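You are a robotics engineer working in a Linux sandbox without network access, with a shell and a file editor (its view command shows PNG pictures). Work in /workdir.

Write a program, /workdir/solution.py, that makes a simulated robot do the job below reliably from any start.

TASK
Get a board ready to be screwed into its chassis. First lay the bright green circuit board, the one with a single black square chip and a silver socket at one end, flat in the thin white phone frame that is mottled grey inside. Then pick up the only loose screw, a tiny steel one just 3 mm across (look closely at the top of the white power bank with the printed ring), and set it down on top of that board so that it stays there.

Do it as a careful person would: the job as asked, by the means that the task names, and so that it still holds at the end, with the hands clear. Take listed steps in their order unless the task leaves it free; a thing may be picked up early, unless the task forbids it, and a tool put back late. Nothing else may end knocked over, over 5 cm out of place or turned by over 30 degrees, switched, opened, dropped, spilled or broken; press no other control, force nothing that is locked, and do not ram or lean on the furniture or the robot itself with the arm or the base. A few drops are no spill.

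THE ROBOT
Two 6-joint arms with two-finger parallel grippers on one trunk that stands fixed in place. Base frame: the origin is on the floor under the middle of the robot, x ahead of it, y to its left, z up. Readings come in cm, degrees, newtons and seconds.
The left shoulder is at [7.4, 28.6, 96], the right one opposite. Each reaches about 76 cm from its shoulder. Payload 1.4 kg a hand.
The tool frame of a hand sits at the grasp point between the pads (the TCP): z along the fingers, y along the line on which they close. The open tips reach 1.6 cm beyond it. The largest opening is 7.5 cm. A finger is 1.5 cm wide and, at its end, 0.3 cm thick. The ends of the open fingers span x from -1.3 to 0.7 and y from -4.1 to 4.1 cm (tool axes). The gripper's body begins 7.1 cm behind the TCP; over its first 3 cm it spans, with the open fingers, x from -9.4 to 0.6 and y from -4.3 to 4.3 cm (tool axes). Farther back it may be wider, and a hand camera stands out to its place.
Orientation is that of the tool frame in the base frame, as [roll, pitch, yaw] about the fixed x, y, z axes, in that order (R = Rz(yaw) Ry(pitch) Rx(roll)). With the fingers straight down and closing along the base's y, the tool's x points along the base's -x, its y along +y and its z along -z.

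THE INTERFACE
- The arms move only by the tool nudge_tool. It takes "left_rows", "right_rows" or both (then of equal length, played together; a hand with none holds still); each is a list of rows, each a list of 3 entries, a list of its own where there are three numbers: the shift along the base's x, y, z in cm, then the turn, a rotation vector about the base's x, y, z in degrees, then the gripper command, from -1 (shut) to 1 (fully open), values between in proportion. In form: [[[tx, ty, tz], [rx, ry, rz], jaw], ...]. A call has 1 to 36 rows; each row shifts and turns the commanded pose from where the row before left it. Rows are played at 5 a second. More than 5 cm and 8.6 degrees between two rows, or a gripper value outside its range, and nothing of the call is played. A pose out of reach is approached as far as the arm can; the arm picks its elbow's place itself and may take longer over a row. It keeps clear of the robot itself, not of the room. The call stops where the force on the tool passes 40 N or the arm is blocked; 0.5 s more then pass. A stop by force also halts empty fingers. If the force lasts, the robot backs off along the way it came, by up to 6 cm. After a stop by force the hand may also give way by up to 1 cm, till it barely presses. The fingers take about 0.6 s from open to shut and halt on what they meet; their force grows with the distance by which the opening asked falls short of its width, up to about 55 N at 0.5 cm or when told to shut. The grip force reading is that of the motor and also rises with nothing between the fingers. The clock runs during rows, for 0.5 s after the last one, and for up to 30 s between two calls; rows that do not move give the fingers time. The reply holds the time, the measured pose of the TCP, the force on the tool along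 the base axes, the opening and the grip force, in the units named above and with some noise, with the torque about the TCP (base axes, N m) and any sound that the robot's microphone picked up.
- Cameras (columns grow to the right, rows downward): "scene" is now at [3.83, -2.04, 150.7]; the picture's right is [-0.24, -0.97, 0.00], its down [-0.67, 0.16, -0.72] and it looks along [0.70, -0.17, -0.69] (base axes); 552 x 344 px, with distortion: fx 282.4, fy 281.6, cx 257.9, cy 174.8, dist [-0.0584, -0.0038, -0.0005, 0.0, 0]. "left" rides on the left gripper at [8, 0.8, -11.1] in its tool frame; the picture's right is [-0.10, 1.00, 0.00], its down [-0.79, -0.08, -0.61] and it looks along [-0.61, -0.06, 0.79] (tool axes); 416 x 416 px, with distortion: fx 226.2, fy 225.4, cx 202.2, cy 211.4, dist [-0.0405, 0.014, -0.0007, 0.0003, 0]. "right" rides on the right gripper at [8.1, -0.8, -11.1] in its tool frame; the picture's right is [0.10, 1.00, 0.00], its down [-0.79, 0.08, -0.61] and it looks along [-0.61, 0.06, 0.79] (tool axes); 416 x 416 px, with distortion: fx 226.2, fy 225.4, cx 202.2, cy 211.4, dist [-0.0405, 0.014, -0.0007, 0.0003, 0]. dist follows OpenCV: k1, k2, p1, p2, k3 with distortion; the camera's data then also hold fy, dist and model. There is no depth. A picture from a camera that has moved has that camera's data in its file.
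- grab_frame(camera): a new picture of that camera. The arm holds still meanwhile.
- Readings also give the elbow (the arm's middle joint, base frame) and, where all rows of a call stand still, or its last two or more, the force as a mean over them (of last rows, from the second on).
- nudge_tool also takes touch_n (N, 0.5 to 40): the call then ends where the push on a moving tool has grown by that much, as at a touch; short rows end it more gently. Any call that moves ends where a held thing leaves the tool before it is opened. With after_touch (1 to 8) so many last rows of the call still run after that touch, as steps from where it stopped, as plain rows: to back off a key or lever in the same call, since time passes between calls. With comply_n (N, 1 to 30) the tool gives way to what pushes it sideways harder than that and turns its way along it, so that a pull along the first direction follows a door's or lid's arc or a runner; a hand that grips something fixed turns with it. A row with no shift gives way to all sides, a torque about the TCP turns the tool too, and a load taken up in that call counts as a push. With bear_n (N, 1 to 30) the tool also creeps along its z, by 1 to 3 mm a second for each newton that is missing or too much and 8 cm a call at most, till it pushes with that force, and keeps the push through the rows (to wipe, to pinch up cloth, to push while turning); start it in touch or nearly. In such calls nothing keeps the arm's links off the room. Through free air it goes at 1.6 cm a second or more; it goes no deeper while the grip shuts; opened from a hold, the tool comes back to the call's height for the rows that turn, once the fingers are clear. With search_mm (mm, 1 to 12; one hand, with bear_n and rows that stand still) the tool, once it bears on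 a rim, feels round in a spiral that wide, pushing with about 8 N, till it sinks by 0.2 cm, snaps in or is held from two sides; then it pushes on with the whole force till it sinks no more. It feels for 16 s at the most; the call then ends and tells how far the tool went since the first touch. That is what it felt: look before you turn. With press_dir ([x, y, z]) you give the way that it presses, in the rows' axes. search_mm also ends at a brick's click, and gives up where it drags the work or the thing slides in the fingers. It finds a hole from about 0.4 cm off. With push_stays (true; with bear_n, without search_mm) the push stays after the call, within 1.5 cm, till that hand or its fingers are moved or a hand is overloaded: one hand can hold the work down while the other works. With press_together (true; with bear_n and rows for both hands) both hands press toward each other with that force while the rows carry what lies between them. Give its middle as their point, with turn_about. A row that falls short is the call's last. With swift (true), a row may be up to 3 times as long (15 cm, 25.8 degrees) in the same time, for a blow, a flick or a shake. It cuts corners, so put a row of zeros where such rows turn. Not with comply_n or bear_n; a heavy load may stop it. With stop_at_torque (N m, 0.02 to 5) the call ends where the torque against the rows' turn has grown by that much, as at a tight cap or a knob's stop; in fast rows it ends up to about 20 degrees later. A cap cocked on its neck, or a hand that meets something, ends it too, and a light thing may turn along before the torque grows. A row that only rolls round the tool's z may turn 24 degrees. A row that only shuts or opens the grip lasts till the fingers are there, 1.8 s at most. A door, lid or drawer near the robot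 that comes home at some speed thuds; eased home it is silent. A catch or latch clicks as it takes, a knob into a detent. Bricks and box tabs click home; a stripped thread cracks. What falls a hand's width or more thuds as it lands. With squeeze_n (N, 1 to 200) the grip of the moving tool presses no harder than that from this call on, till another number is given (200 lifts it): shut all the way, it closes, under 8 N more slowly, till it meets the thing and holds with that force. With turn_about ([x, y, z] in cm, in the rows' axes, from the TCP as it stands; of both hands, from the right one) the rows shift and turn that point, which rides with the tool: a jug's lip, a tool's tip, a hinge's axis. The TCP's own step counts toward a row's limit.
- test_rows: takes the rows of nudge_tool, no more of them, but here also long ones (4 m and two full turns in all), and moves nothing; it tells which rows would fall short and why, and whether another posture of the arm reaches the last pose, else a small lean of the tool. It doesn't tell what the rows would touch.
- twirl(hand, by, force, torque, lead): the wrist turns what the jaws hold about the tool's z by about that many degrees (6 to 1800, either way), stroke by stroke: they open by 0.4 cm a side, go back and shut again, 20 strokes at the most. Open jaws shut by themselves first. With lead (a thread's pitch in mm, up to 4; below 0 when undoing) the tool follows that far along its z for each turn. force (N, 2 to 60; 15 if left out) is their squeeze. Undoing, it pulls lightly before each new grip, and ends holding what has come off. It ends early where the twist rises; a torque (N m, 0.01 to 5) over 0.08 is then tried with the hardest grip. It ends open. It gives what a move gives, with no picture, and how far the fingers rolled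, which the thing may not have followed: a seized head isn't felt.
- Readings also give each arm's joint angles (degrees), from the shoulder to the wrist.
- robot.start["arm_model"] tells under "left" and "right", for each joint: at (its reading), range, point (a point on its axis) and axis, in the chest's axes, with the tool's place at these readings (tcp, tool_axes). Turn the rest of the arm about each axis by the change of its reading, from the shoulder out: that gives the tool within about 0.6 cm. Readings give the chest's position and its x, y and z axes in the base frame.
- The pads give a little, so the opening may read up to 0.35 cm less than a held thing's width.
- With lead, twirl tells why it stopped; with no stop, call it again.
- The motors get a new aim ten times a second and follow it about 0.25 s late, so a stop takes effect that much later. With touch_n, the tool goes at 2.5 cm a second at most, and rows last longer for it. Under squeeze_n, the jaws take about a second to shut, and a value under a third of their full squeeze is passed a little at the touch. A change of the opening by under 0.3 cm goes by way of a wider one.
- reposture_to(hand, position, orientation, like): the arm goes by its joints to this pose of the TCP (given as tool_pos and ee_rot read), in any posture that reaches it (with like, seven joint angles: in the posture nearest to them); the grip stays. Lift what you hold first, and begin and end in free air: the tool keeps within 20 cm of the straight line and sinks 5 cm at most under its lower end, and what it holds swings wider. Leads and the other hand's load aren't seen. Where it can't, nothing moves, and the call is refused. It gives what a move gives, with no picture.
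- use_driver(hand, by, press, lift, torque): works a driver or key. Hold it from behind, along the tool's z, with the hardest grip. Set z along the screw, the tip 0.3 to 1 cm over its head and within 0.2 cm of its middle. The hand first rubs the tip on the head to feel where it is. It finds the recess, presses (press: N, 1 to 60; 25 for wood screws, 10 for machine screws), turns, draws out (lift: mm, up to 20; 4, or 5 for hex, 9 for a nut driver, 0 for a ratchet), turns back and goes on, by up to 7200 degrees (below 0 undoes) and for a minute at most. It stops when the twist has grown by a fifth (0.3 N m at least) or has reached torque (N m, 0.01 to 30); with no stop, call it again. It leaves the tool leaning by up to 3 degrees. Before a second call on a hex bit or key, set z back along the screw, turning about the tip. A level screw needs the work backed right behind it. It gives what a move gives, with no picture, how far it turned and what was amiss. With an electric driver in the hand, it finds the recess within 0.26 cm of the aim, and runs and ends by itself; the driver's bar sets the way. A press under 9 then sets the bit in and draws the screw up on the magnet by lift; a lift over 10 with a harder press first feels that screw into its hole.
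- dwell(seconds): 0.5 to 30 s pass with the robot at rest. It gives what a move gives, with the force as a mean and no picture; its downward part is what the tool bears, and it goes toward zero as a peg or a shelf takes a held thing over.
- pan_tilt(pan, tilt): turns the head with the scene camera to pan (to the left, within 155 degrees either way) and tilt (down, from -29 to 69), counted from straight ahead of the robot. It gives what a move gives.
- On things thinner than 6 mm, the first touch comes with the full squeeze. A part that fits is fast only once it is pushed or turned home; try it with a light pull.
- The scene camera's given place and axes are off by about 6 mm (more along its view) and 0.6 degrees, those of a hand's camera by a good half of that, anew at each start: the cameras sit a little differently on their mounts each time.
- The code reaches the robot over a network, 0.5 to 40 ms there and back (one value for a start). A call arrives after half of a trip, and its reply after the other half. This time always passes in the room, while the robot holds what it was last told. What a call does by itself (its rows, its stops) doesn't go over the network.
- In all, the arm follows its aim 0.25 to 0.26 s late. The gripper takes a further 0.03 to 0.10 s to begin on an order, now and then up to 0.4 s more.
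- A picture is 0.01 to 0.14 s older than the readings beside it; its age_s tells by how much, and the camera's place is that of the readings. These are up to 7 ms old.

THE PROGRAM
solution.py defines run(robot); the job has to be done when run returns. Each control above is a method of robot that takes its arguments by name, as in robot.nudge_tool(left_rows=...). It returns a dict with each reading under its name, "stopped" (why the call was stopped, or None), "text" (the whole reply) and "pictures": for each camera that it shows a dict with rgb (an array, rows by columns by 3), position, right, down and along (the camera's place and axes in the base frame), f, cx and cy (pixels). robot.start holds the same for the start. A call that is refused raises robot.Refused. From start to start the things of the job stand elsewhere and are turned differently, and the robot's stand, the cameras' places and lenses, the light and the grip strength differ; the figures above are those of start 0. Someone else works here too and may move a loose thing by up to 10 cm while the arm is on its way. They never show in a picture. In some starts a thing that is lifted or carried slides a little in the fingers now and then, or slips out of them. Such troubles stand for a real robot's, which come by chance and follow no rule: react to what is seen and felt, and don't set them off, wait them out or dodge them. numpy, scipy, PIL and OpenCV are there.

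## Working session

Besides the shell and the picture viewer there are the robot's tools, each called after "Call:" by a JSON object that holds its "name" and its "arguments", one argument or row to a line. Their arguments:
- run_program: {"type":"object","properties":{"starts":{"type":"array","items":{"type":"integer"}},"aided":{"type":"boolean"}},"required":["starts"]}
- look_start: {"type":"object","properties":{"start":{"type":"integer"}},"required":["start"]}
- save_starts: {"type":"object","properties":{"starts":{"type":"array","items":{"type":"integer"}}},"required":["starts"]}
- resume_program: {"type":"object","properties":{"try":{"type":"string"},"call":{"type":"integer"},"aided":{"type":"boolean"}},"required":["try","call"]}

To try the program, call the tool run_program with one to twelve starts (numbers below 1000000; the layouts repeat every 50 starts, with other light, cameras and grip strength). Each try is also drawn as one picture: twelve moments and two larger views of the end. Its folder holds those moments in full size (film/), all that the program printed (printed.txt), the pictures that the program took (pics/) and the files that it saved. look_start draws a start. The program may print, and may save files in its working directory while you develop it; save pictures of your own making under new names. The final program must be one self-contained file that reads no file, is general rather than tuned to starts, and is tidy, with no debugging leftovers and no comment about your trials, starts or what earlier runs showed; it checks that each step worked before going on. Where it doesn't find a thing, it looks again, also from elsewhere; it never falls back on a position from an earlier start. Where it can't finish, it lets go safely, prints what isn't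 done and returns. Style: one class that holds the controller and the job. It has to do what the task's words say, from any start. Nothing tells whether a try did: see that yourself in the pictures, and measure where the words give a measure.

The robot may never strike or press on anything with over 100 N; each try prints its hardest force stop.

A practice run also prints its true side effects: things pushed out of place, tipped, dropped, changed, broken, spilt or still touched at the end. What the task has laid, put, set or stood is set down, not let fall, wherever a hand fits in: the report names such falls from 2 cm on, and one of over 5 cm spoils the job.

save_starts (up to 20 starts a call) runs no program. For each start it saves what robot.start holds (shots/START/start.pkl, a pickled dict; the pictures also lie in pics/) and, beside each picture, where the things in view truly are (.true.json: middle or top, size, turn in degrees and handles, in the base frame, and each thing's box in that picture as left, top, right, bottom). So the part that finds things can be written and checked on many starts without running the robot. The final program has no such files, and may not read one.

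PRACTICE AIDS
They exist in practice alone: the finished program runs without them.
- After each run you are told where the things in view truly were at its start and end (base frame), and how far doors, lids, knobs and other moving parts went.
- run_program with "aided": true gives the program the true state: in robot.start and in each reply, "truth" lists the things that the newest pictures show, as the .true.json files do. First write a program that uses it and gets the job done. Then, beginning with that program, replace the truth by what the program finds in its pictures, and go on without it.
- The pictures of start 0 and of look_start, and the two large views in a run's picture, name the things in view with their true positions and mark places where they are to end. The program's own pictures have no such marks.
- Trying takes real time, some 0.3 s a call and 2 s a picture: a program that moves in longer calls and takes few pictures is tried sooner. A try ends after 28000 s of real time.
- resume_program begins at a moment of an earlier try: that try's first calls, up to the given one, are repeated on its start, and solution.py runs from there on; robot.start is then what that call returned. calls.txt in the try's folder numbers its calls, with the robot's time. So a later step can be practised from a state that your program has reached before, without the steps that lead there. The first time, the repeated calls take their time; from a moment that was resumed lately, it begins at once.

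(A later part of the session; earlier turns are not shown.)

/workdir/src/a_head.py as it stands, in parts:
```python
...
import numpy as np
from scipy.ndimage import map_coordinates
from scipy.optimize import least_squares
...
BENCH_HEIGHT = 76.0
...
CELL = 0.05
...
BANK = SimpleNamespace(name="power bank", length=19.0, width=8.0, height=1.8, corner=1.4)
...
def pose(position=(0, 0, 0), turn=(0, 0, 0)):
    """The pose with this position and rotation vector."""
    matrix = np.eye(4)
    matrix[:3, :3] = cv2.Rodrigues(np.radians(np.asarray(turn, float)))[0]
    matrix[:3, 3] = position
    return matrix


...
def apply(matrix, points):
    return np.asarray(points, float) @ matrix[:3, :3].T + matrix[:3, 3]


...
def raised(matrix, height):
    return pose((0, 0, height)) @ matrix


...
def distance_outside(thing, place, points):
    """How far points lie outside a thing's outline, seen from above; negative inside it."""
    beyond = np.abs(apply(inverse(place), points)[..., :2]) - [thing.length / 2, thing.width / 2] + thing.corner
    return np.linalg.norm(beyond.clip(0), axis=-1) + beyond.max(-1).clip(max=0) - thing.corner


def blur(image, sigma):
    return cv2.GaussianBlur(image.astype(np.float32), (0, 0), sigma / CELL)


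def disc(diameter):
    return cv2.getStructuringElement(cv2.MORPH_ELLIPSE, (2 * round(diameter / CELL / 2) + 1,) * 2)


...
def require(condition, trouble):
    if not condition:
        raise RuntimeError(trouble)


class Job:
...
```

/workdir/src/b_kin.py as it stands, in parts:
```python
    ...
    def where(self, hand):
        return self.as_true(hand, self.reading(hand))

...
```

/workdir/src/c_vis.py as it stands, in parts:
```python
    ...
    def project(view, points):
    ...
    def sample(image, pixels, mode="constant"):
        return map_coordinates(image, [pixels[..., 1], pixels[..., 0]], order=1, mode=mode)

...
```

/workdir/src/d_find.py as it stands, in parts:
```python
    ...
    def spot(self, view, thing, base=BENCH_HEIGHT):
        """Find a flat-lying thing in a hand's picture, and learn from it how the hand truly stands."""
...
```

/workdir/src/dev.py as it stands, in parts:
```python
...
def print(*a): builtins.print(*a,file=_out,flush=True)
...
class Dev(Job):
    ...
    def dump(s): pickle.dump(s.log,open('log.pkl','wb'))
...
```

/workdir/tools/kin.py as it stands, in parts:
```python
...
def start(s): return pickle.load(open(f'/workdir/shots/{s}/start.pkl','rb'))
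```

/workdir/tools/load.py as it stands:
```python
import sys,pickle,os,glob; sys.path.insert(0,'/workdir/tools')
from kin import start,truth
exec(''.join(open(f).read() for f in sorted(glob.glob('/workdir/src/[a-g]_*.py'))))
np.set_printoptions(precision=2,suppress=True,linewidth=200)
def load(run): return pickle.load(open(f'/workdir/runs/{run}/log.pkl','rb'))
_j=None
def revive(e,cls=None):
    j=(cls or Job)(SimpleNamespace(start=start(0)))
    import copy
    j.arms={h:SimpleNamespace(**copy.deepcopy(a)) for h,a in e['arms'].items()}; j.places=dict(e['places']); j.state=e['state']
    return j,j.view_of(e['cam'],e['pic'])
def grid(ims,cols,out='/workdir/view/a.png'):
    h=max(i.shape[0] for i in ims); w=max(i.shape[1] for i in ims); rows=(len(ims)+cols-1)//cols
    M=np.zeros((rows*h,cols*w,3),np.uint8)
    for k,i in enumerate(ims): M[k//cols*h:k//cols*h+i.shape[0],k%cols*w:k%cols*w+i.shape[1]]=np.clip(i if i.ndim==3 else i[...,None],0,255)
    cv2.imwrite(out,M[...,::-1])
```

```bash
cd /workdir; for d in runs/02[2-6]*; do echo $(basename $d) $(grep -h "jaw 0.0" $d/out.txt | head -2 | awk '{print $3,$(NF-2),$(NF-1)}'); done | sort -t t -k3 -n | awk '{split($1,a,"start"); if(!(a[2] in s)){s[a[2]]=1; print}}'; sed -n 12,45p runs/026_start34/out.txt | cut -c1-220; tail -42 runs/026_start14/out.txt | head -20 | cut -c1-200
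```

```text
023_start0 l 0.0 0.0 r 0.0 41.8
023_start1 l 0.0 0.1 r 0.0 0.1
024_start2 l 0.0 0.1 r 0.0 11.7
023_start3 l 0.0 0.0 r 0.0 10.7
022_start4 l 0.01 0.1 r 0.0 9.1
022_start7 l 0.0 0.0 r 0.0 0.0
022_start8 l 0.0 0.1 r 0.0 0.1
022_start9 l 0.06 0.1 r 0.0 0.0
022_start10 l 0.0 0.0 r 0.0 0.1
022_start12 l 0.0 0.0 r 0.0 11.2
022_start13 l 0.0 0.1 r 0.0 0.0
023_start14 l 0.0 0.0 r 0.0 0.0
023_start21 l 0.0 0.0 r 0.0 0.0
022_start34 l 0.0 0.1 r 0.0 33.3
    speck [43.21 22.28 77.95] 14.201706 4.181793
FOUND [43.21 22.28 77.8 ] ([42.9, 21.9, 77.9], 0)
    jaw 3.0 l true [49.07 19.62 81.4 ] lag [ 0.08 -0.23  0.3 ] [-0.3 -0.5 -0.1] F [0.59, -0.51, 1.54] op 2.97 0.1  32.9
  look#3 left t=35 board[45.4, -20.0, 76.3]/54.0/0 screw[42.9, 21.9, 77.9]/-90.0/0
    spot power bank [42.99 20.17 76.  ] 86.7 err [ 0.31 -0.8   0.    0.2 ] q [ 12.1  30.2 102.1  32.6  90.9   0.3]
    speck [43.04 22.02 77.95] 9.320505811330703 2.545066193063556
    poised l true [43.97 21.87 79.33] lag [-0.01  0.04  0.21] [ 0.1 -0.3 -0. ] F [-3.6, 0.9, 0.5] op 2.97 0.0  38.5
    trace z-floor/aim-floor 1.18/0.80 0.94/0.45 0.92/0.10 0.90/-0.25 0.92/0.50
    down l true [43.48 22.02 78.04] lag [ 0.23 -0.03  0.42] [-0.1 -0.7  0. ] F [-0.3, -0.6, 2.9] op 2.97 0.1  43.7
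  look#4 left t=44 board[45.4, -20.0, 76.3]/54.0/0 screw[42.9, 21.9, 77.9]/-90.0/0
    spot power bank [42.92 20.08 76.  ] 86.6 err [ 0.66 -0.62  0.    0.2 ] q [ 11.9  35.4 101.2  34.1  89.7   0.3]
    speck [43.03 21.98 77.95] 8.095332919989447 4.279274590471144
    sighted miss [-0.22  0.12 -0.08]
    landed miss [0.22 0.08 0.11] [0.5 0.  0.1] l true [43.48 22.02 78.03] lag [ 0.23 -0.03  0.42] [-0.1 -0.7  0. ] F [-0.3, -0.6, 2.9] op 2.97 0.1  43.7
    jaw 0.9 l true [43.52 22.03 78.04] lag [ 0.27 -0.02  0.43] [-0.1 -0.7  0. ] F [-0.48, -0.25, 1.63] op 0.77 0.0  46.5
    TEXT ['stops so far: 1, the hardest at 40 N', 'stopped in row 1 (left hand): the force on the tool passed its limit at 40 N (the readings are from after the stop); the commanded pose is now the measured one']
TROUBLE the left hand stopped: stopped in row 1 (left hand): the force on the tool passed its limit at 40 N (the readings are from after the stop); the commanded pose is now the measured one
    TEXT ['stops so far: 1, the hardest at 40 N']
    TEXT ['stops so far: 1, the hardest at 40 N']
  look#5 left t=51 board[45.4, -20.0, 76.3]/54.0/0 screw[43.4, 22.0, 77.9]/-79.0/0
    spot power bank [42.99 20.24 76.  ] 86.7 err [-0.84  0.1   0.    0.06] q [ 15.1  27.1 113.3   8.3  97.4  13.2]
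    speck [43.75 22.19 77.95] 15.054185 4.329126
FOUND [43.75 22.19 77.8 ] ([43.4, 22.0, 77.9], 0)
    TEXT ['stops so far: 1, the hardest at 40 N']
    jaw 3.0 l true [48.71 19.85 80.4 ] lag [-0.28  0.01 -0.6 ] [ 0.1  1.3 -0.1] F [3.38, -0.52, -1.09] op 3.01 0.0  53.4
    TEXT ['stops so far: 1, the hardest at 40 N']
  look#6 left t=55 board[45.4, -20.0, 76.3]/54.0/0 screw[43.4, 22.0, 77.9]/-79.0/0
    spot power bank [43.01 20.16 76.  ] 86.9 err [-0.4  -0.42  0.    0.11] q [ 12.3  25.  113.5  17.6  91.1   0.6]
    speck [43.67 22.13 77.95] 13.342947024608078 2.822813815847638
    TEXT ['stops so far: 1, the hardest at 40 N']
    poised l true [44.27 22.01 79.15] lag [-0.14  0.04  0.03] [-0.3 -0.1 -0. ] F [-2.3, 0.7, 0.4] op 3.01 0.2  58.9
    TEXT ['stops so far: 1, the hardest at 40 N']
    TEXT ['stops so far: 1, the hardest at 40 N']
    TEXT ['stops so far: 1, the hardest at 40 N']
    speck [53.59 -1.64 77.95] 2.4335112571764044 1.853065848350525
TROUBLE the screw isn't to be seen
  look#14 left t=113 board[35.0, -4.8, 76.3]/-161.0/0 screw[45.0, 13.4, 77.9]/-92.0/0
Traceback (most recent call last):
  File "solution.py", line 941, in body
    T=j.approach(h,resting_pose(S,yaw,lean),(3,),sight)
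  File "solution.py", line 265, in approach
    target = sight()
  File "solution.py", line 934, in sight
    v=j.look(h); S=j.screw_on_bank(v,S)
                   ~~~~~~~~~~~~~~~^^^^^
  File "solution.py", line 810, in screw_on_bank
    require(score[best] > 5, "the screw isn't to be seen")
    ~~~~~~~^^^^^^^^^^^^^^^^^^^^^^^^^^^^^^^^^^^^^^^^^^^^^^^
  File "solution.py", line 109, in require
    raise RuntimeError(trouble)
RuntimeError: the screw isn't to be seen

During handling of the above exception, another exception occurred:
```

```bash
cd /workdir; grep -E "look#|spot" runs/026_start14/out.txt | tail -9 | cut -c1-150; grep -v TEXT runs/026_start34/out.txt | sed -n 34,48p | cut -c1-200; python3 - <<'E'
exec(open('/workdir/tools/load.py').read())
ims=[]
for r,ks in (('026_start14',(11,12,13,14)),('026_start34',(6,7,8,9))):
  L=load(r)
  for k in ks: ims.append(cv2.resize(L[k]['pic']['rgb'][:300],None,fx=1.2,fy=1.2,interpolation=cv2.INTER_CUBIC))
grid(ims,4)
E
```

```text
  look#12 left t=107 board[35.0, -4.8, 76.3]/-161.0/0
    spot power bank [50.03 -5.31 76.  ] 91.4 err [5.85 7.41 0.   2.98] q [39.6 38.8 95.7  7.7 97.3 13.3]
  look#13 left t=109 board[35.0, -4.8, 76.3]/-161.0/0
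    spot power bank [ 52.47 -11.1   76.  ] 99.4 err [0.14 6.32 0.   1.56] q [ 36.5  38.2 106.8  -7.8  95.7  11. ]
  look#14 left t=113 board[35.0, -4.8, 76.3]/-161.0/0 screw[45.0, 13.4, 77.9]/-92.0/0
    self.spot(view, BANK)
  File "solution.py", line 874, in spot
    f=super().spot(view,thing,*a,**k); p=s.places[thing.name]
  File "solution.py", line 598, in spot
    spot power bank [43.01 20.16 76.  ] 86.9 err [-0.4  -0.42  0.    0.11] q [ 12.3  25.  113.5  17.6  91.1   0.6]
    speck [43.67 22.13 77.95] 13.342947024608078 2.822813815847638
    poised l true [44.27 22.01 79.15] lag [-0.14  0.04  0.03] [-0.3 -0.1 -0. ] F [-2.3, 0.7, 0.4] op 3.01 0.2  58.9
    trace z-floor/aim-floor 0.97/0.80 0.95/0.45 0.92/0.10 0.89/-0.25 0.93/0.49
    down l true [43.85 22.01 78.05] lag [ 0.21 -0.05  0.44] [-0.1 -0.6 -0. ] F [-3.9, 0.9, 1.7] op 3.01 0.1  64.0
  look#7 left t=64 board[45.4, -20.0, 76.3]/54.0/0 screw[43.4, 22.0, 77.9]/-79.0/0
    spot power bank [42.83 19.96 76.  ] 86.6 err [-0.14 -0.02  0.    0.14] q [ 12.   28.4 113.6  18.6  90.2   0.2]
    speck [43.5  21.97 77.95] 11.435588159049617 5.765497276121156
    sighted miss [-0.33  0.09 -0.04]
    landed miss [0.31 0.03 0.15] [ 0.2  0.6 -0. ] l true [43.85 22.01 78.08] lag [ 0.21 -0.05  0.44] [-0.1 -0.6 -0. ] F [-3.9, 0.9, 1.7] op 3.01 0.1  64.0
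    jaw 0.9 l true [43.87 22.02 78.09] lag [ 0.23 -0.04  0.45] [-0.1 -0.6 -0. ] F [-3.21, 0.83, 2.15] op 0.8 0.0  66.9
    jaw 0.0 l true [43.93 22.01 78.09] lag [ 0.29 -0.04  0.46] [-0.2 -0.7 -0. ] F [-3.2, 0.82, 2.39] op 0.0 0.1  68.3
  look#8 left t=71 board[45.4, -20.0, 76.3]/54.0/0
    poised l true [45.16 18.44 79.3 ] lag [-0.13 -0.06 -0.  ] [-0.1 -0.1 -0. ] F [-1.5, 1.7, 1.5] op 0.0 0.1  75.9
    trace z-floor/aim-floor 0.92/0.80 0.90/0.45 0.88/0.10 0.86/-0.25 0.90/0.43
```

View /workdir/view/a.png

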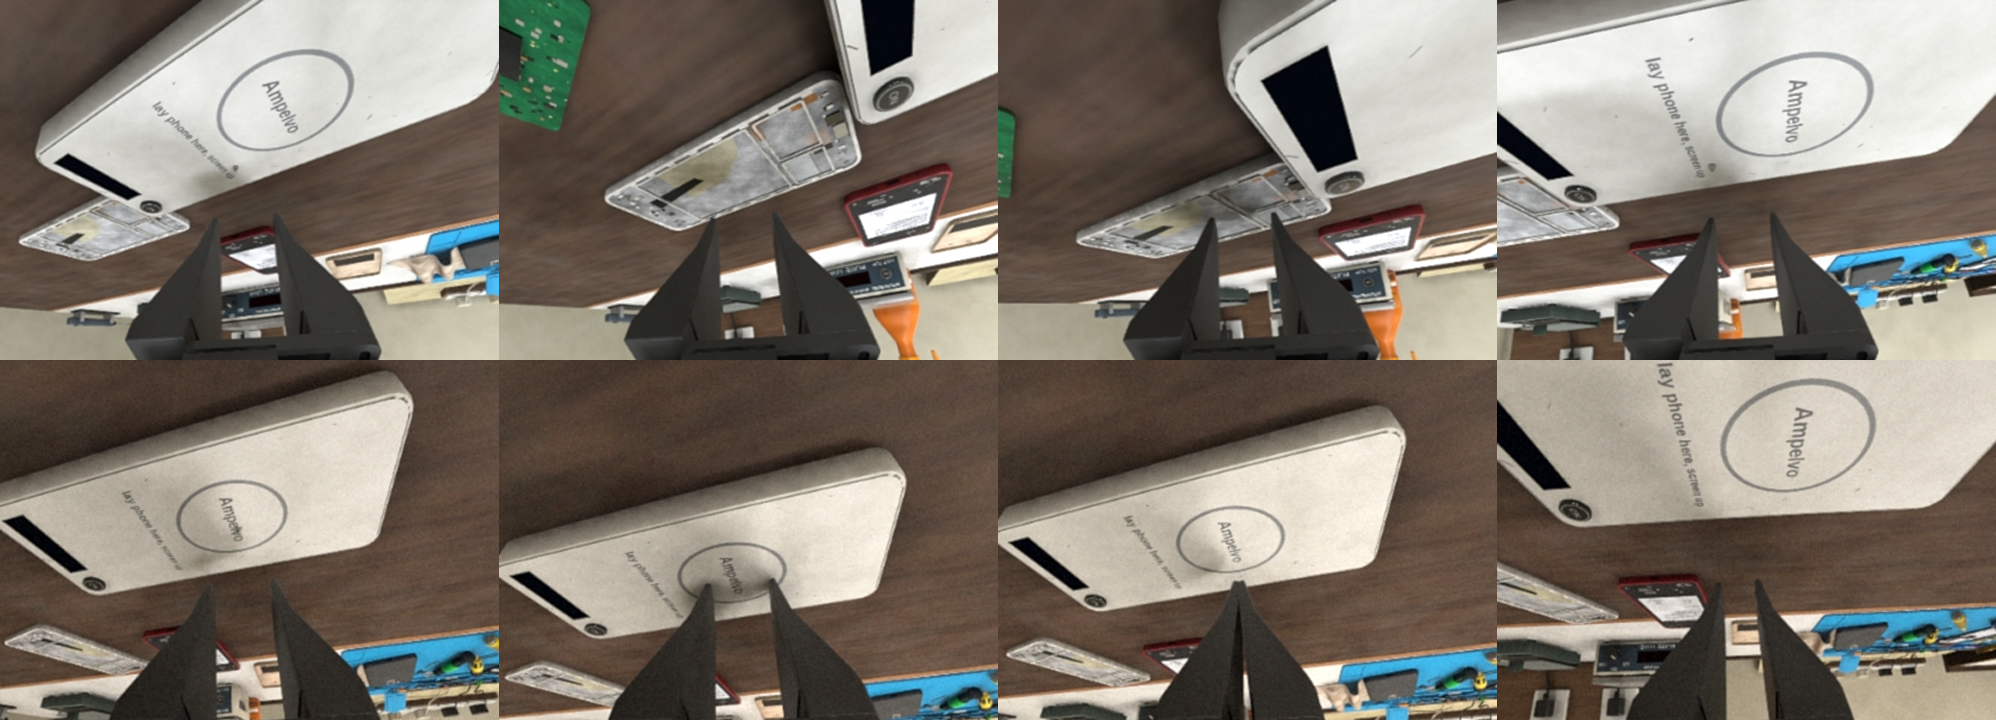

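```bash
cd /workdir; grep -E "look#" runs/025_start21/out.txt | cut -c1-150; python3 - <<'E'
exec(open('/workdir/tools/load.py').read())
ims=[]
for r,k,p in (('025_start21',-1,(-1.4,-7.5)),('023_start14',9,(0.2,-6.9)),('025_start2',-1,(-.6,-6.1))):
    j,v=revive(load(r)[k]); j.spot(v,BANK); x,y=j.project(v,j.places['power bank'][:3,3]+[*p,1.9]).astype(int)
    im=np.pad(v.rgb,((40,40),(40,40),(0,0)))[y:y+80,x:x+80]
    ims.append(cv2.resize(im,None,fx=6,fy=6,interpolation=cv2.INTER_CUBIC))
grid(ims,4)
E
```

```text
  look#0 scene t=21 board[36.4, -8.7, 76.3]/-123.0/0
  look#1 left t=26 board[36.4, -8.7, 76.3]/-123.0/0
  look#2 left t=27 board[36.4, -8.7, 76.3]/-123.0/0 screw[41.5, 2.5, 77.9]/-85.0/0
```

View /workdir/view/a.png

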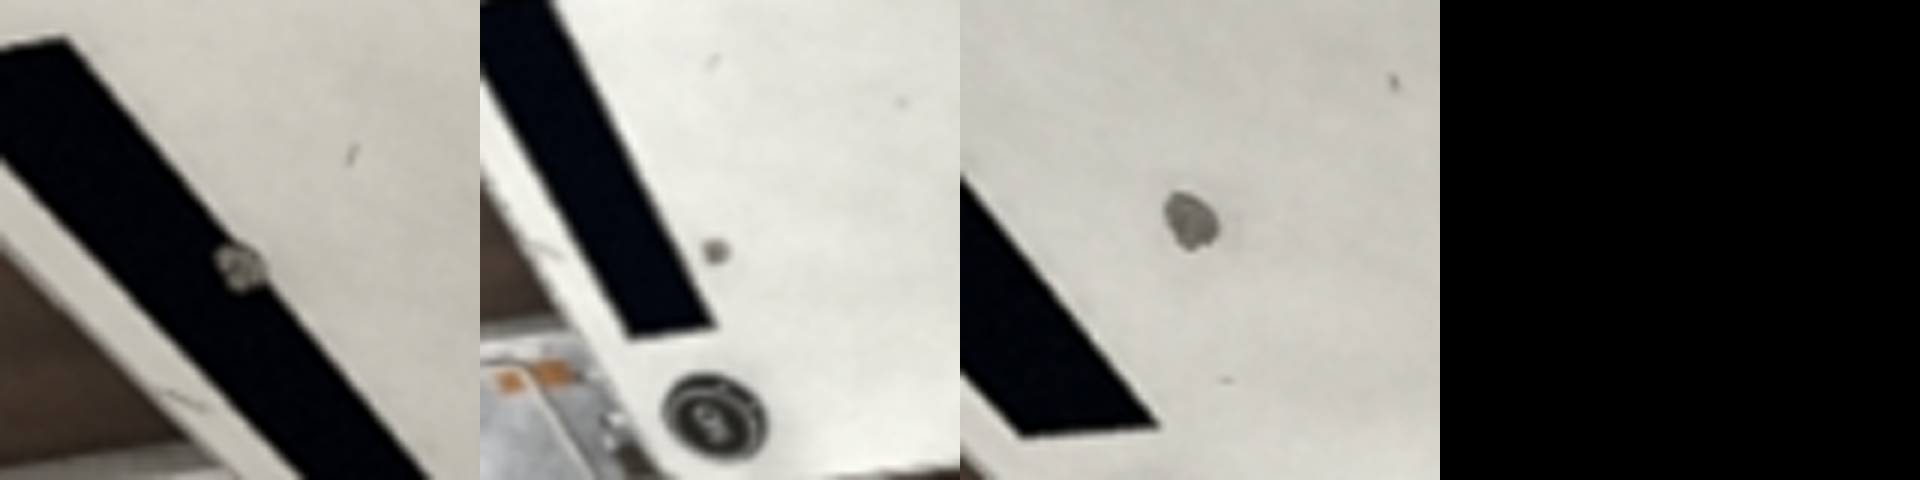

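```bash
cd /workdir; python3 - <<'E'
p='src/a_head.py'; s=open(p).read()
s=s.replace("from scipy.ndimage import map_coordinates","from scipy.ndimage import map_coordinates, median_filter")
s=s.replace('''def disc(diameter):
    return cv2.getStructuringElement(cv2.MORPH_ELLIPSE, (2 * round(diameter / CELL / 2) + 1,) * 2)
''','''def grow(image, radius):
    disc = cv2.getStructuringElement(cv2.MORPH_ELLIPSE, (2 * round(radius / CELL) + 1,) * 2)
    return cv2.dilate(image.astype(np.float32), disc).astype(image.dtype)
''')
s=s.replace('''SCREW =''','''BUTTON_CORNERS = np.array([[-8.1, -2.5, 1.8], [8.1, 2.5, 1.8]])
SCREW =''')
open(p,'w').write(s)
E
cat > src/f_screw.py <<'E'

    # ------------------------------------------------------------------ seeing the screw

    def chart(self, view, place, length, width):
        """A picture redrawn as seen from straight above, on a level patch around a pose."""
        x, y = np.meshgrid(np.arange(-length / 2, length / 2, CELL), np.arange(-width / 2, width / 2, CELL))
        points = apply(place, np.stack([x, y, 0 * x], -1))
        pixels = self.project(view, points).astype(np.float32)
        rgb = cv2.remap(view.rgb, pixels, None, cv2.INTER_CUBIC).clip(0)
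        red, green, blue = np.log(rgb + 20).transpose(2, 0, 1)
        return SimpleNamespace(points=points, rgb=rgb, red=red, green=green, blue=blue,
                               known=self.sample(view.free, pixels) > 0.99)

    @staticmethod
    def marks(image, known, fine=0.09, coarse=0.4):
        """What stands out from its surroundings at about the screw's size."""
        sharp, soft = (blur(image * known, sigma) / (blur(known, sigma) + 1e-6) for sigma in (fine, coarse))
        return (sharp - soft) * known

    def specks_on_bank(self, view):
        """How like the screw each spot is: darker than the case but warmer than its print, or a flaw in the display."""
        bank = self.places[BANK.name]
        chart = self.chart(view, raised(bank, BANK.height + SCREW.height / 2), BANK.length, BANK.width)
        known = chart.known & (distance_outside(BANK, bank, chart.points) < 0)
        for corner in apply(bank, BUTTON_CORNERS):
            known &= np.linalg.norm(chart.points - corner, axis=-1) > 1.1
        require(known.mean() > 0.1, "the power bank is out of view")
        shade = blur(chart.green * known, 0.1)
        black = known & (blur(chart.green, 0.15) < np.median(shade[known]) - 1.3)
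        dim = chart.green * known < grow(shade, 0.75) - 0.45
        white = ~grow(~known | black | (blur(dim, 0.4) > 0.35), 0.25)
        warm, dark = self.marks(chart.red - chart.blue, white), -self.marks(chart.green, white)
        score = warm - dark * (warm * dark).sum() / (dark * dark).sum()
        score = score / (1.48 * np.median(np.abs(score[white]))) * np.clip(dark / 0.15, 0, 1)
        level = chart.rgb.mean(-1) / np.median(chart.rgb[white])
        flaw = blur(level - median_filter(level, (round(1.1 / CELL), 1)), 0.08)
        display = grow(black, 0.6) & ~grow(~known, 0.3)
        return chart.points, np.where(display, 70 * np.abs(flaw), score)

    def specks_on_bench(self, view, centre, radius):
        """How like the screw each spot is: paler than the brown wood all round it."""
        chart = self.chart(view, pose((*centre[:2], BENCH_HEIGHT + SCREW.height / 2)), 2 * radius, 2 * radius)
        brown = chart.known & (blur(chart.red - chart.blue, 0.08) > 0.6 * np.median((chart.red - chart.blue)[chart.known]))
        wood = (blur(brown, 0.4) > 0.8) & ~grow(~chart.known, 0.25)
        return chart.points, 50 * self.marks(chart.blue, chart.known) * wood
E
cat > /tmp/mk.py <<'E'
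exec(open('/workdir/tools/load.py').read())
out=[]
for d in sorted(glob.glob('/workdir/runs/02[3-6]_*')):
    r=d.split('/')[-1]; L=load(r); bank=None
    if r=='023_start3': continue
    for k,e in enumerate(L):
        bank=e['truth'].get('wireless power bank',bank)
        if e['cam']=='scene' or r=='026_start14' and k>10 or r=='025_start1' and k>14: continue
        j,v=revive(e)
        if j.state['left_opening']<2: continue
        try: j.spot(v,BANK)
        except RuntimeError: print(r,k,'no bank',end='; ')
        t=e['truth'].get('tiny loose screw'); S=None
        if t: S=j.places['power bank'][:3,3]+np.array(t['centre'])-bank['centre']+[0,0,.9]
        out.append((r,k,v,dict(j.places),S))
pickle.dump(out,open('/tmp/V.pkl','wb')); print(len(out))
E
python3 /tmp/mk.py
cat > /tmp/d4.py <<'E'
exec(open('/workdir/tools/load.py').read())
V=pickle.load(open('/tmp/V.pkl','rb')); j=Job(SimpleNamespace(start=start(0))); bad=[]; st=[]
for r,k,v,pl,S in V:
    j.places=pl
    try: P,sc=j.specks_on_bank(v)
    except RuntimeError as e: print(r,k,e); continue
    i=np.unravel_index(sc.argmax(),sc.shape); p=P[i]
    far=np.linalg.norm(P-p,axis=-1)>0.6; loc=p-pl['power bank'][:3,3]
    flag=S is not None and np.linalg.norm((p-S)[:2])>0.6; st.append((sc.max(),sc[far].max()))
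    if flag or sc[far].max()>7.5 or r=='025_start21':
        q=P[np.unravel_index((sc*far).argmax(),sc.shape)]-pl['power bank'][:3,3]
        print(r,'#%d %.0f/%.0f(%.1f,%.1f)%s'%(k,sc.max(),sc[far].max(),loc[0],loc[1],'!!' if flag else ''),q[:2])
        bad.append([j.chart(v,raised(pl['power bank'],1.95),19,8).rgb,40+sc*15])
print(np.percentile(st,[5,25,50,75,95],axis=0).T)
grid([x for b in bad[:16] for x in b],4)
L=load('025_start1')
for k in range(15,26):
    j,v=revive(L[k]); P,sc=j.specks_on_bench(v,np.array([41,4,76]),8); p=P[np.unravel_index(sc.argmax(),sc.shape)]; far=np.linalg.norm(P-p,axis=-1)>0.6
    print(k,p,'%.1f %.1f'%(sc.max(),sc[far].max()))
E
python3 /tmp/d4.py
```

```text
023_start1 4 no bank; 023_start10 7 no bank; 023_start14 4 no bank; 024_start1 3 no bank; 024_start1 4 no bank; 024_start1 5 no bank; 024_start10 3 no bank; 024_start10 4 no bank; 024_start10 5 no bank; 024_start14 4 no bank; 024_start34 9 no bank; 024_start34 10 no bank; 025_start0 4 no bank; 257
023_start0 #1 10/10(0.7,-8.5) [ 0.75 -7.82]
023_start0 #2 24/24(1.3,9.4)!! [0.01 9.45]
023_start0 #3 19/16(0.3,9.4)!! [2.13 9.42]
023_start0 #4 15/13(0.1,2.0) [ 1.03 -8.51]
023_start0 #5 10/10(0.0,1.9) [ 0.89 -8.32]
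023_start0 #6 21/20(0.6,9.4)!! [1.5  9.43]
023_start0 #7 10/9(-4.1,-8.1)!! [-3.7  -7.43]
023_start0 #8 29/26(-0.4,9.5)!! [0.21 9.45]
023_start1 #1 16/13(-1.1,9.5) [-1.73  9.45]
023_start1 #2 27/26(0.2,9.5)!! [1.14 9.45]
023_start1 #3 19/19(-1.8,9.4)!! [1.09 9.46]
023_start1 #4 30/17(-3.4,-8.3)!! [-0.31  1.3 ]
023_start1 #5 15/11(-0.1,2.3) [ 1.11 -8.24]
023_start1 #6 38/26(4.0,-4.7)!! [0.18 9.45]
023_start1 #7 10/10(-4.0,-0.4)!! [-3.96 -8.09]
023_start1 #8 34/33(-0.8,9.4)!! [-0.17  9.45]
023_start1 #9 22/21(-1.5,9.4) [-0.89  9.45]
023_start10 #2 25/14(-2.4,9.3) [ 1.64 -8.55]
023_start10 #3 30/29(0.8,9.5)!! [-1.46  9.38]
023_start10 #4 23/17(-2.3,9.3)!! [1.37 9.55]
023_start10 #5 15/13(-0.2,2.2) [ 1.57 -8.42]
023_start10 #6 13/12(1.6,-8.4)!! [-0.19  2.34]
023_start10 #7 21/17(-4.2,3.8)!! [0.51 1.48]
023_start10 #8 12/10(-3.5,-7.4)!! [-3.68 -4.58]
023_start10 #9 33/26(-1.3,9.4)!! [-0.28  9.45]
023_start10 #10 25/20(-2.3,9.3) [-1.61  9.35]
023_start14 #1 17/17(-2.1,9.4) [-0.23  1.89]
023_start14 #2 90/32(1.3,-9.5)!! [-0.17  9.45]
023_start14 #3 21/21(2.0,9.5)!! [1.16 9.48]
023_start14 #4 57/21(-3.8,-8.2)!! [-0.63  1.34]
023_start14 #5 22/11(-0.1,2.2) [ 1.2  -8.28]
023_start14 #6 28/25(1.2,9.5)!! [-1.52  9.41]
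023_start14 #7 11/10(-3.8,-6.9)!! [-0.03  2.05]
023_start14 #8 42/36(-0.9,9.4)!! [0.15 9.45]
023_start14 #9 31/25(-1.9,9.4) [ 0.28 -7.04]
023_start21 #2 15/13(-1.9,9.4) [-0.2   9.45]
023_start21 #3 31/30(-1.8,9.4)!! [-0.32  9.44]
023_start21 #4 24/24(0.9,9.5)!! [-1.93  9.42]
023_start21 #5 16/15(-0.2,2.1) [ 1.1  -8.44]
023_start21 #6 25/12(-0.1,2.3) [ 1.21 -8.33]
023_start21 #7 38/34(1.1,9.5)!! [-0.05  9.45]
023_start21 #8 13/10(0.0,2.1) [-3.24 -8.1 ]
023_start21 #9 32/30(-0.8,9.4)!! [-1.45  9.42]
023_start21 #10 33/24(-1.7,9.4)!! [-1.09  9.43]
023_start34 #1 12/11(-0.5,9.5) [ 0.48 -7.84]
023_start34 #2 27/26(1.8,9.4)!! [0.83 9.42]
023_start34 #3 17/17(3.1,9.3)!! [1.38 9.39]
023_start34 #4 12/11(0.6,-8.5)!! [0.16 1.99]
023_start34 #5 12/11(0.1,2.3) [ 0.62 -8.29]
023_start34 #6 23/22(1.6,9.4)!! [2.79 9.32]
023_start34 #7 9/9(0.6,-8.3)!! [0.06 2.05]
023_start34 #8 30/26(0.4,9.4)!! [1.07 9.41]
023_start34 #9 18/15(-1.0,9.5)!! [-0.32  9.48]
023_start9 #1 17/15(1.4,-9.5) [-1.52 -9.54]
023_start9 #2 32/31(1.2,9.5)!! [-0.1   9.45]
023_start9 #3 22/21(1.3,9.5)!! [2.04 9.51]
023_start9 #4 26/24(-3.2,-7.8)!! [ 0.15 -3.25]
023_start9 #5 27/14(-0.0,-2.9) [ 1.32 -8.32]
023_start9 #6 31/31(-1.3,9.4)!! [0.91 9.48]
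023_start9 #7 16/11(0.1,-3.1) [-3.86 -4.97]
023_start9 #8 35/34(-1.3,9.4)!! [0.06 9.45]
023_start9 #9 32/20(-1.8,9.4) [-0.99  9.42]
024_start0 #1 10/9(0.7,-7.9) [ 0.69 -8.47]
024_start0 #2 39/33(3.9,-4.8)!! [4.15 6.31]
024_start0 #3 14/13(0.9,-8.5) [ 0.93 -7.72]
024_start0 #4 11/10(0.8,-7.7) [ 0.79 -8.47]
024_start0 #5 30/23(0.9,-9.5) [-2.57 -9.44]
024_start0 #6 11/11(0.8,-7.7) [ 0.78 -8.42]
024_start0 #7 12/12(0.8,-8.5) [ 0.85 -7.67]
024_start0 #8 11/10(0.8,-7.7) [ 0.74 -8.48]
024_start1 #1 12/12(-1.7,9.5) [ 0.95 -7.8 ]
024_start1 #2 29/28(1.3,9.4)!! [-0.04  9.45]
024_start1 #3 17/14(-2.4,-6.1) [ 0.94 -8.05]
024_start1 #4 14/13(0.9,-8.1)!! [ 0.94 -8.85]
024_start1 #5 15/14(-2.4,-6.0) [ 0.94 -8.1 ]
024_start10 #1 14/13(1.6,-8.4) [-0.29  1.83]
024_start10 #2 30/30(1.1,9.5)!! [-0.29  9.45]
024_start10 #3 30/14(2.9,2.6) [ 0.95 -8.71]
024_start10 #4 28/14(2.9,2.6) [ 0.95 -8.71]
024_start10 #5 27/14(2.9,2.6) [ 0.95 -8.66]
024_start14 #1 20/16(-2.1,9.4) [-0.5   9.44]
024_start14 #2 34/32(1.1,9.5)!! [2.37 9.51]
024_start14 #3 16/16(-4.1,5.0)!! [-4.17  5.65]
024_start14 #4 15/14(0.3,-9.0)!! [ 0.32 -8.39]
024_start14 #6 26/18(-2.0,9.4) [-0.34  9.44]
024_start14 #7 24/9(-0.1,2.0) [-4.05  2.7 ]
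024_start14 #8 23/19(-2.1,9.4)!! [-1.47  9.4 ]
024_start14 #9 24/10(-0.1,2.1) [-3.93 -0.7 ]
024_start14 #10 31/20(-2.1,9.4) [-1.42  9.4 ]
024_start14 #11 26/10(-0.2,1.8) [ 1.37 -7.8 ]
024_start14 #12 32/16(-2.1,9.4) [-0.68  9.43]
024_start14 #14 25/19(-2.1,9.4)!! [-1.18  9.41]
024_start14 #15 21/8(-0.1,2.0) [-4.16  5.34]
024_start14 #16 24/17(-2.1,9.4) [-0.98  9.42]
024_start2 #1 55/52(3.8,-5.4) [4.3  7.59]
024_start2 #2 39/35(1.8,9.4)!! [2.99 9.35]
024_start2 #3 18/17(-2.2,-9.4) [-1.21 -9.46]
024_start2 #4 13/12(0.7,-7.7) [ 0.69 -8.29]
024_start2 #5 14/14(0.7,-8.2) [ 0.71 -7.64]
024_start2 #6 25/23(-2.1,-9.4) [-0.95 -9.47]
024_start2 #7 46/44(4.1,1.6)!! [ 3.78 -4.4 ]
024_start2 #8 31/28(-2.1,-9.4) [-2.82 -9.37]
024_start21 #1 16/13(-1.9,9.4) [-0.24  1.89]
024_start21 #2 30/30(-1.8,9.4)!! [-0.36  9.44]
024_start21 #4 27/16(-1.9,9.4) [-1.26  9.42]
024_start21 #5 38/16(-1.9,9.4) [-1.01  9.43]
024_start21 #6 23/9(0.0,2.1) [ 1.37 -7.37]
024_start21 #7 27/17(-1.8,9.4) [-1.03  9.43]
024_start21 #8 15/12(-0.0,1.9) [ 1.27 -7.92]
024_start21 #9 23/16(-1.9,9.4) [-1.22  9.42]
024_start21 #10 11/11(1.2,-8.4)!! [ 1.16 -7.82]
024_start21 #11 22/12(-0.0,1.9) [ 1.32 -7.62]
024_start21 #12 37/15(-1.9,9.4) [-1.17  9.43]
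024_start21 #13 30/17(-1.9,9.4)!! [-1.2   9.43]
024_start34 #1 12/12(0.5,-7.8) [ 0.5  -8.64]
024_start34 #2 23/23(0.6,9.4)!! [1.69 9.39]
024_start34 #4 17/14(-1.2,9.5)!! [0.53 9.44]
024_start34 #5 13/12(0.6,-7.7)!! [ 0.55 -8.45]
024_start34 #6 13/13(0.6,-7.7) [ 0.57 -8.5 ]
024_start34 #7 14/12(0.5,-7.7) [ 0.42 -8.31]
024_start34 #9 18/6(-1.1,2.1)!! [ 2.09 -3.52]
024_start34 #10 20/7(-1.1,2.1)!! [ 2.18 -3.63]
024_start9 #1 21/17(-1.9,9.4) [-1.29  9.42]
024_start9 #2 34/31(1.2,9.5)!! [2.44 9.52]
024_start9 #3 50/14(-3.0,-8.0) [ 1.43 -7.61]
024_start9 #4 14/12(1.3,-7.9) [-3.81 -5.11]
024_start9 #5 13/13(-3.8,-4.0) [ 1.31 -7.82]
024_start9 #7 40/14(-3.3,-7.6) [ 1.33 -8.27]
024_start9 #8 42/41(0.8,-9.5) [-1.36 -9.54]
024_start9 #9 29/27(-0.3,-9.5) [ 1.12 -9.48]
024_start9 #10 14/13(1.3,-8.5) [ 1.23 -7.72]
024_start9 #12 14/14(1.2,-7.6) [ 1.27 -8.37]
024_start9 #13 13/11(1.2,-8.0) [ 1.26 -8.57]
024_start9 #14 27/24(-0.3,-9.5) [ 0.73 -9.49]
024_start9 #15 23/22(-0.1,-9.5) [ 0.64 -9.49]
025_start0 #1 10/10(0.7,-7.8) [ 0.68 -8.42]
025_start0 #2 24/24(0.2,9.4)!! [1.52 9.42]
025_start0 #3 14/11(-1.6,9.5) [-0.55  9.46]
025_start1 #1 31/13(4.0,-5.7) [ 0.95 -8.4 ]
025_start1 #2 27/27(1.3,9.5)!! [0.23 9.45]
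025_start1 #3 26/15(-1.8,9.4) [-1.05  9.44]
025_start1 #4 21/17(-1.7,9.5)!! [-1.04  9.46]
025_start1 #5 21/15(-1.7,9.5)!! [-0.13  1.7 ]
025_start1 #6 17/12(-1.7,9.5) [0.   1.85]
025_start1 #8 27/26(-0.2,9.4)!! [1.12 9.45]
025_start1 #9 20/17(-1.8,9.4) [-0.11  2.05]
025_start1 #10 23/14(-1.7,9.5) [-0.88  9.46]
025_start1 #11 16/12(-1.7,9.5) [-0.11  9.45]
025_start1 #12 22/13(-1.6,9.5)!! [-0.9   9.46]
025_start2 #1 38/23(3.9,-3.4) [-1.33  9.51]
025_start2 #2 38/37(1.8,9.4)!! [0.52 9.44]
025_start2 #3 20/15(-1.4,9.5) [-0.94 -6.07]
025_start2 #4 33/33(1.7,9.4)!! [0.45 9.44]
025_start2 #5 36/36(1.7,9.4)!! [0.73 9.43]
025_start2 #6 34/34(0.5,9.4)!! [1.72 9.38]
025_start21 #1 18/13(-1.9,9.4) [-0.2   1.95]
025_start21 #2 57/52(4.1,-2.7)!! [3.99 0.4 ]
025_start34 #1 12/11(0.4,-8.4) [ 0.53 -7.8 ]
025_start34 #2 24/21(1.9,9.4)!! [3.15 9.29]
025_start34 #3 16/11(-1.2,9.5)!! [ 0.6  -7.85]
025_start34 #4 12/12(-1.1,9.5)!! [ 0.57 -7.8 ]
025_start34 #6 28/27(1.1,9.4)!! [1.91 9.35]
025_start34 #7 26/16(-3.7,-8.2) [-1.2   9.54]
025_start34 #8 25/24(0.8,9.4)!! [1.7  9.36]
025_start34 #9 27/15(-3.9,-8.1) [-1.23  9.53]
025_start34 #10 23/17(-3.7,-7.7) [-1.2   9.54]
025_start34 #11 26/25(0.7,9.4)!! [1.77 9.36]
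025_start9 #1 15/14(2.4,9.5) [0.07 9.45]
025_start9 #2 33/31(0.8,9.5)!! [2.24 9.51]
025_start9 #3 25/21(-1.9,9.4) [-0.2   1.84]
025_start9 #4 19/18(-1.3,9.4) [-0.2   1.84]
025_start9 #5 21/19(-1.9,9.4) [-0.45  9.44]
025_start9 #7 34/32(1.0,9.5)!! [0.05 9.45]
025_start9 #8 30/21(-1.8,9.4) [-0.65  9.44]
025_start9 #9 20/19(-1.8,9.4) [-0.79  9.43]
025_start9 #10 36/25(1.1,-9.5) [-1.95  9.4 ]
025_start9 #11 34/22(1.2,-9.5) [-1.9  9.4]
025_start9 #12 22/18(-1.9,9.4) [-0.45  9.44]
025_start9 #14 31/31(2.3,9.5)!! [0.96 9.47]
025_start9 #15 23/22(-0.5,9.4) [-2.01  9.39]
025_start9 #16 23/21(-1.9,9.4) [-0.75  9.43]
025_start9 #17 23/18(-1.9,9.4) [0.35 1.91]
025_start9 #19 49/28(3.8,5.7)!! [0.84 9.48]
026_start0 #1 10/9(0.7,-7.9) [ 0.69 -8.47]
026_start0 #2 24/22(3.9,-5.7)!! [ 3.97 -1.62]
026_start0 #3 12/11(-1.6,9.5) [-0.16  1.9 ]
026_start0 #4 12/12(0.8,-8.2) [-1.43  9.5 ]
026_start0 #7 13/13(0.6,-0.8) [0.34 9.44]
026_start0 #8 17/14(-1.5,9.5) [-0.16  9.46]
026_start0 #11 10/10(1.7,2.4) [ 0.86 -8.22]
026_start0 #12 12/8(1.0,-8.0) [1.78 2.38]
026_start0 #15 19/14(-0.9,9.5) [0.19 9.45]
026_start0 #16 20/16(-1.2,9.5) [0.   9.45]
026_start0 #19 19/13(-0.9,9.5) [-0.22  9.46]
026_start0 #20 30/27(4.2,6.6) [4.26 7.71]
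026_start0 #23 21/12(0.8,-9.5) [0.47 9.44]
026_start0 #24 13/12(-0.4,9.5) [0.93 9.43]
026_start0 #27 43/13(-3.4,-7.8) [2.12 3.81]
026_start0 #28 18/9(-3.3,-7.5) [ 0.85 -8.16]
026_start0 #29 28/26(1.6,9.4)!! [2.79 9.41]
026_start1 #1 24/18(4.0,-4.5) [ 4.   -3.75]
026_start1 #2 27/27(1.4,9.5)!! [0.31 9.45]
026_start1 #3 16/13(-1.7,9.4) [0.11 9.45]
026_start1 #4 17/15(-1.6,9.5) [-0.13  1.65]
026_start1 #7 14/13(1.0,4.3) [ 1.06 -8.4 ]
026_start1 #8 13/12(0.9,-8.3) [0.88 4.35]
026_start1 #11 15/12(1.6,3.6) [ 1.06 -8.35]
026_start1 #12 17/15(1.1,-7.9) [2.66 9.46]
026_start1 #15 13/12(-1.7,9.5) [ 1.07 -8.5 ]
026_start1 #16 17/13(-1.7,9.5) [-0.49  9.45]
026_start1 #17 28/26(4.0,2.3) [-3.29 -7.63]
026_start1 #18 26/20(-3.5,-7.7)!! [-1.66  9.47]
026_start1 #21 29/21(-1.6,9.5) [-0.92  9.45]
026_start1 #22 35/25(0.5,-9.5)!! [ 1.16 -9.52]
026_start1 #25 25/20(0.8,-9.5) [-0.97  9.45]
026_start1 #26 15/14(1.1,9.5) [-0.08  9.45]
026_start1 #29 20/19(2.7,9.5)!! [0.14 9.45]
026_start1 #30 18/18(-0.3,9.4) [ 1.13 -8.  ]
026_start14 #1 19/17(-2.2,9.4) [-0.5   9.44]
026_start14 #2 37/33(1.1,9.5)!! [-0.18  9.45]
026_start14 #3 16/15(-2.1,9.4) [-0.23  1.84]
026_start14 #4 18/15(-2.2,9.4) [-0.29  1.84]
026_start14 #7 14/13(2.2,9.5) [1.18 2.14]
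026_start14 #8 16/11(1.2,2.1) [ 1.38 -8.36]
026_start34 #1 12/11(-1.0,9.5) [ 0.5  -8.59]
026_start34 #2 32/27(3.8,-3.8)!! [4.14 2.54]
026_start34 #3 15/14(0.3,-9.5)!! [-1.2   9.54]
026_start34 #4 12/12(0.6,-8.4)!! [ 0.59 -7.8 ]
026_start34 #6 31/12(-3.7,-8.0)!! [1.65 9.38]
026_start34 #7 11/11(0.9,9.4)!! [ 0.59 -7.8 ]
026_start9 #1 17/16(1.0,-9.5) [-1.57 -9.54]
026_start9 #2 31/31(0.9,9.5)!! [1.98 9.52]
026_start9 #3 20/17(-1.6,9.4) [-0.72  9.43]
026_start9 #4 28/18(-1.8,9.4) [-1.17  9.43]
026_start9 #5 18/15(-1.9,9.4) [-0.17  9.45]
026_start9 #8 21/21(-1.4,9.4) [0.06 9.45]
026_start9 #9 30/25(-1.7,9.4) [-0.9   9.43]
026_start9 #12 28/24(-0.9,9.4)!! [-0.29  9.45]
026_start9 #13 26/22(-1.3,9.4) [0.04 9.45]
026_start9 #14 22/21(-1.2,9.4) [-0.21  9.45]
026_start9 #17 25/12(-1.9,9.4) [ 1.2  -7.82]
026_start9 #18 28/23(-1.8,9.4) [-0.85  9.44]
026_start9 #19 24/23(-1.8,9.4) [0.23 0.9 ]
026_start9 #22 49/40(4.1,-2.5) [ 4.09 -3.19]
026_start9 #23 25/19(-1.8,9.4) [-0.07  9.45]
026_start9 #24 24/17(-1.7,9.4) [-1.1   9.43]
026_start9 #27 19/17(-0.5,4.5) [-1.87  9.41]
026_start9 #28 13/13(-1.9,9.4) [ 1.16 -8.52]
026_start9 #29 14/13(0.1,9.5) [ 1.09 -7.78]
026_start9 #32 44/29(1.5,-9.5)!! [-3.32 -7.58]
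026_start9 #33 26/22(-3.3,-8.2) [-1.94  9.4 ]
026_start9 #34 19/19(1.3,-8.0) [-0.29  9.45]
[[10.99 15.49 22.78 28.84 39.63]
 [ 9.18 12.47 16.3  23.   33.49]]
15 [38.1   9.3  76.15] 6.6 5.5
16 [40.5   4.1  76.15] 11.4 6.3
17 [40.8   3.85 76.15] 17.4 6.5
18 [40.95  3.75 76.15] 20.5 5.0
19 [40.8   3.75 76.15] 19.1 4.8
20 [41.15  3.5  76.15] 10.2 5.2
21 [41.55  3.15 76.15] 16.3 5.3
22 [40.7   6.1  76.15] 36.0 6.9
23 [40.5   6.15 76.15] 29.1 6.5
24 [40.6   6.35 76.15] 27.1 12.3
25 [40.75  6.5  76.15] 22.9 7.9
```

```bash
cd /workdir; python3 - <<'E'
p='src/f_screw.py'; s=open(p).read()
s=s.replace("BANK.height + SCREW.height / 2), BANK.length, BANK.width)","BANK.height + SCREW.height / 2), BANK.length + 1, BANK.width + 1)")
s=s.replace('''        display = grow(black, 0.6) & ~grow(~known, 0.3)
''','''        strip = cv2.erode(black.astype(np.uint8), np.ones((round(2 / CELL), round(0.4 / CELL))))
        display = (cv2.dilate(strip, np.ones((round(1.3 / CELL), round(1.6 / CELL)))) > 0) & ~grow(~known, 0.5)
''')
s=s.replace("wood = (blur(brown, 0.4) > 0.8) & ~grow(~chart.known, 0.25)","wood = ~grow(~grow(brown, 0.35), 0.9) & ~grow(~chart.known, 0.25)")
s=s.replace("brown = chart.known & (blur(chart.red - chart.blue, 0.08) > 0.6 * np.median((chart.red - chart.blue)[chart.known]))","warm = blur(chart.red - chart.blue, 0.08)\n        brown = ~chart.known | (np.abs(warm / np.median(warm[chart.known]) - 1) < 0.4)")
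open(p,'w').write(s)
p='/tmp/d4.py'; s=open(p).read()
s=s.replace("        print(r,'#%d","        if len(bad)<16: print(r,'#%d").replace("print(np.perc","print(len(bad),np.perc").replace("for r,k,v,pl,S in V:","for r,k,v,pl,S in V:\n    if r[:3]=='024': continue")
open(p,'w').write(s)
E
python3 /tmp/d4.py
```

```text
023_start1 #4 17/3(-0.3,1.3)!! [ 1.17 -2.79]
023_start10 #7 17/5(0.5,1.5)!! [2.41 2.3 ]
023_start10 #9 18/8(-0.2,1.9) [-0.04 -9.01]
023_start14 #4 21/2(-0.6,1.3)!! [0.47 1.51]
023_start34 #6 19/9(0.3,2.2) [1.95 3.7 ]
025_start1 #6 16/8(0.0,1.8) [1.85 0.5 ]
025_start1 #11 12/8(-0.0,1.9) [2.01 1.33]
025_start21 #1 16/6(-0.2,1.9) [ 2.51 -2.14]
025_start21 #2 28/5(-1.3,-7.7) [-0.02 -9.  ]
025_start9 #3 25/9(-0.2,1.8) [ 1.4  -0.01]
025_start9 #4 22/9(-0.2,1.8) [1.78 0.85]
025_start9 #5 17/8(-0.2,1.8) [0.55 1.72]
025_start9 #8 23/9(0.2,1.9) [-0.12 -9.01]
025_start9 #9 21/8(0.2,1.9) [1.15 1.88]
025_start9 #10 14/9(0.1,1.9) [1.88 0.85]
025_start9 #11 13/9(0.4,1.9) [1.78 0.7 ]
34 [[ 7.84 12.64 16.55 20.89 27.52]
 [ 3.28  4.55  5.6   6.81  8.77]]
15 [48.95  4.2  76.15] 17.4 12.9
16 [40.6   3.9  76.15] 25.9 11.4
17 [47.55 -1.55 76.15] 25.3 17.4
18 [40.95  3.75 76.15] 20.5 15.7
19 [47.55 -1.6  76.15] 25.2 19.1
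20 [48.95 -2.75 76.15] 34.7 10.2
21 [41.55  3.15 76.15] 16.3 5.3
22 [40.7   6.1  76.15] 36.0 29.4
23 [48.95 -0.6  76.15] 34.3 29.1
24 [40.6   6.35 76.15] 27.1 24.0
25 [40.75  6.5  76.15] 22.9 21.8
```

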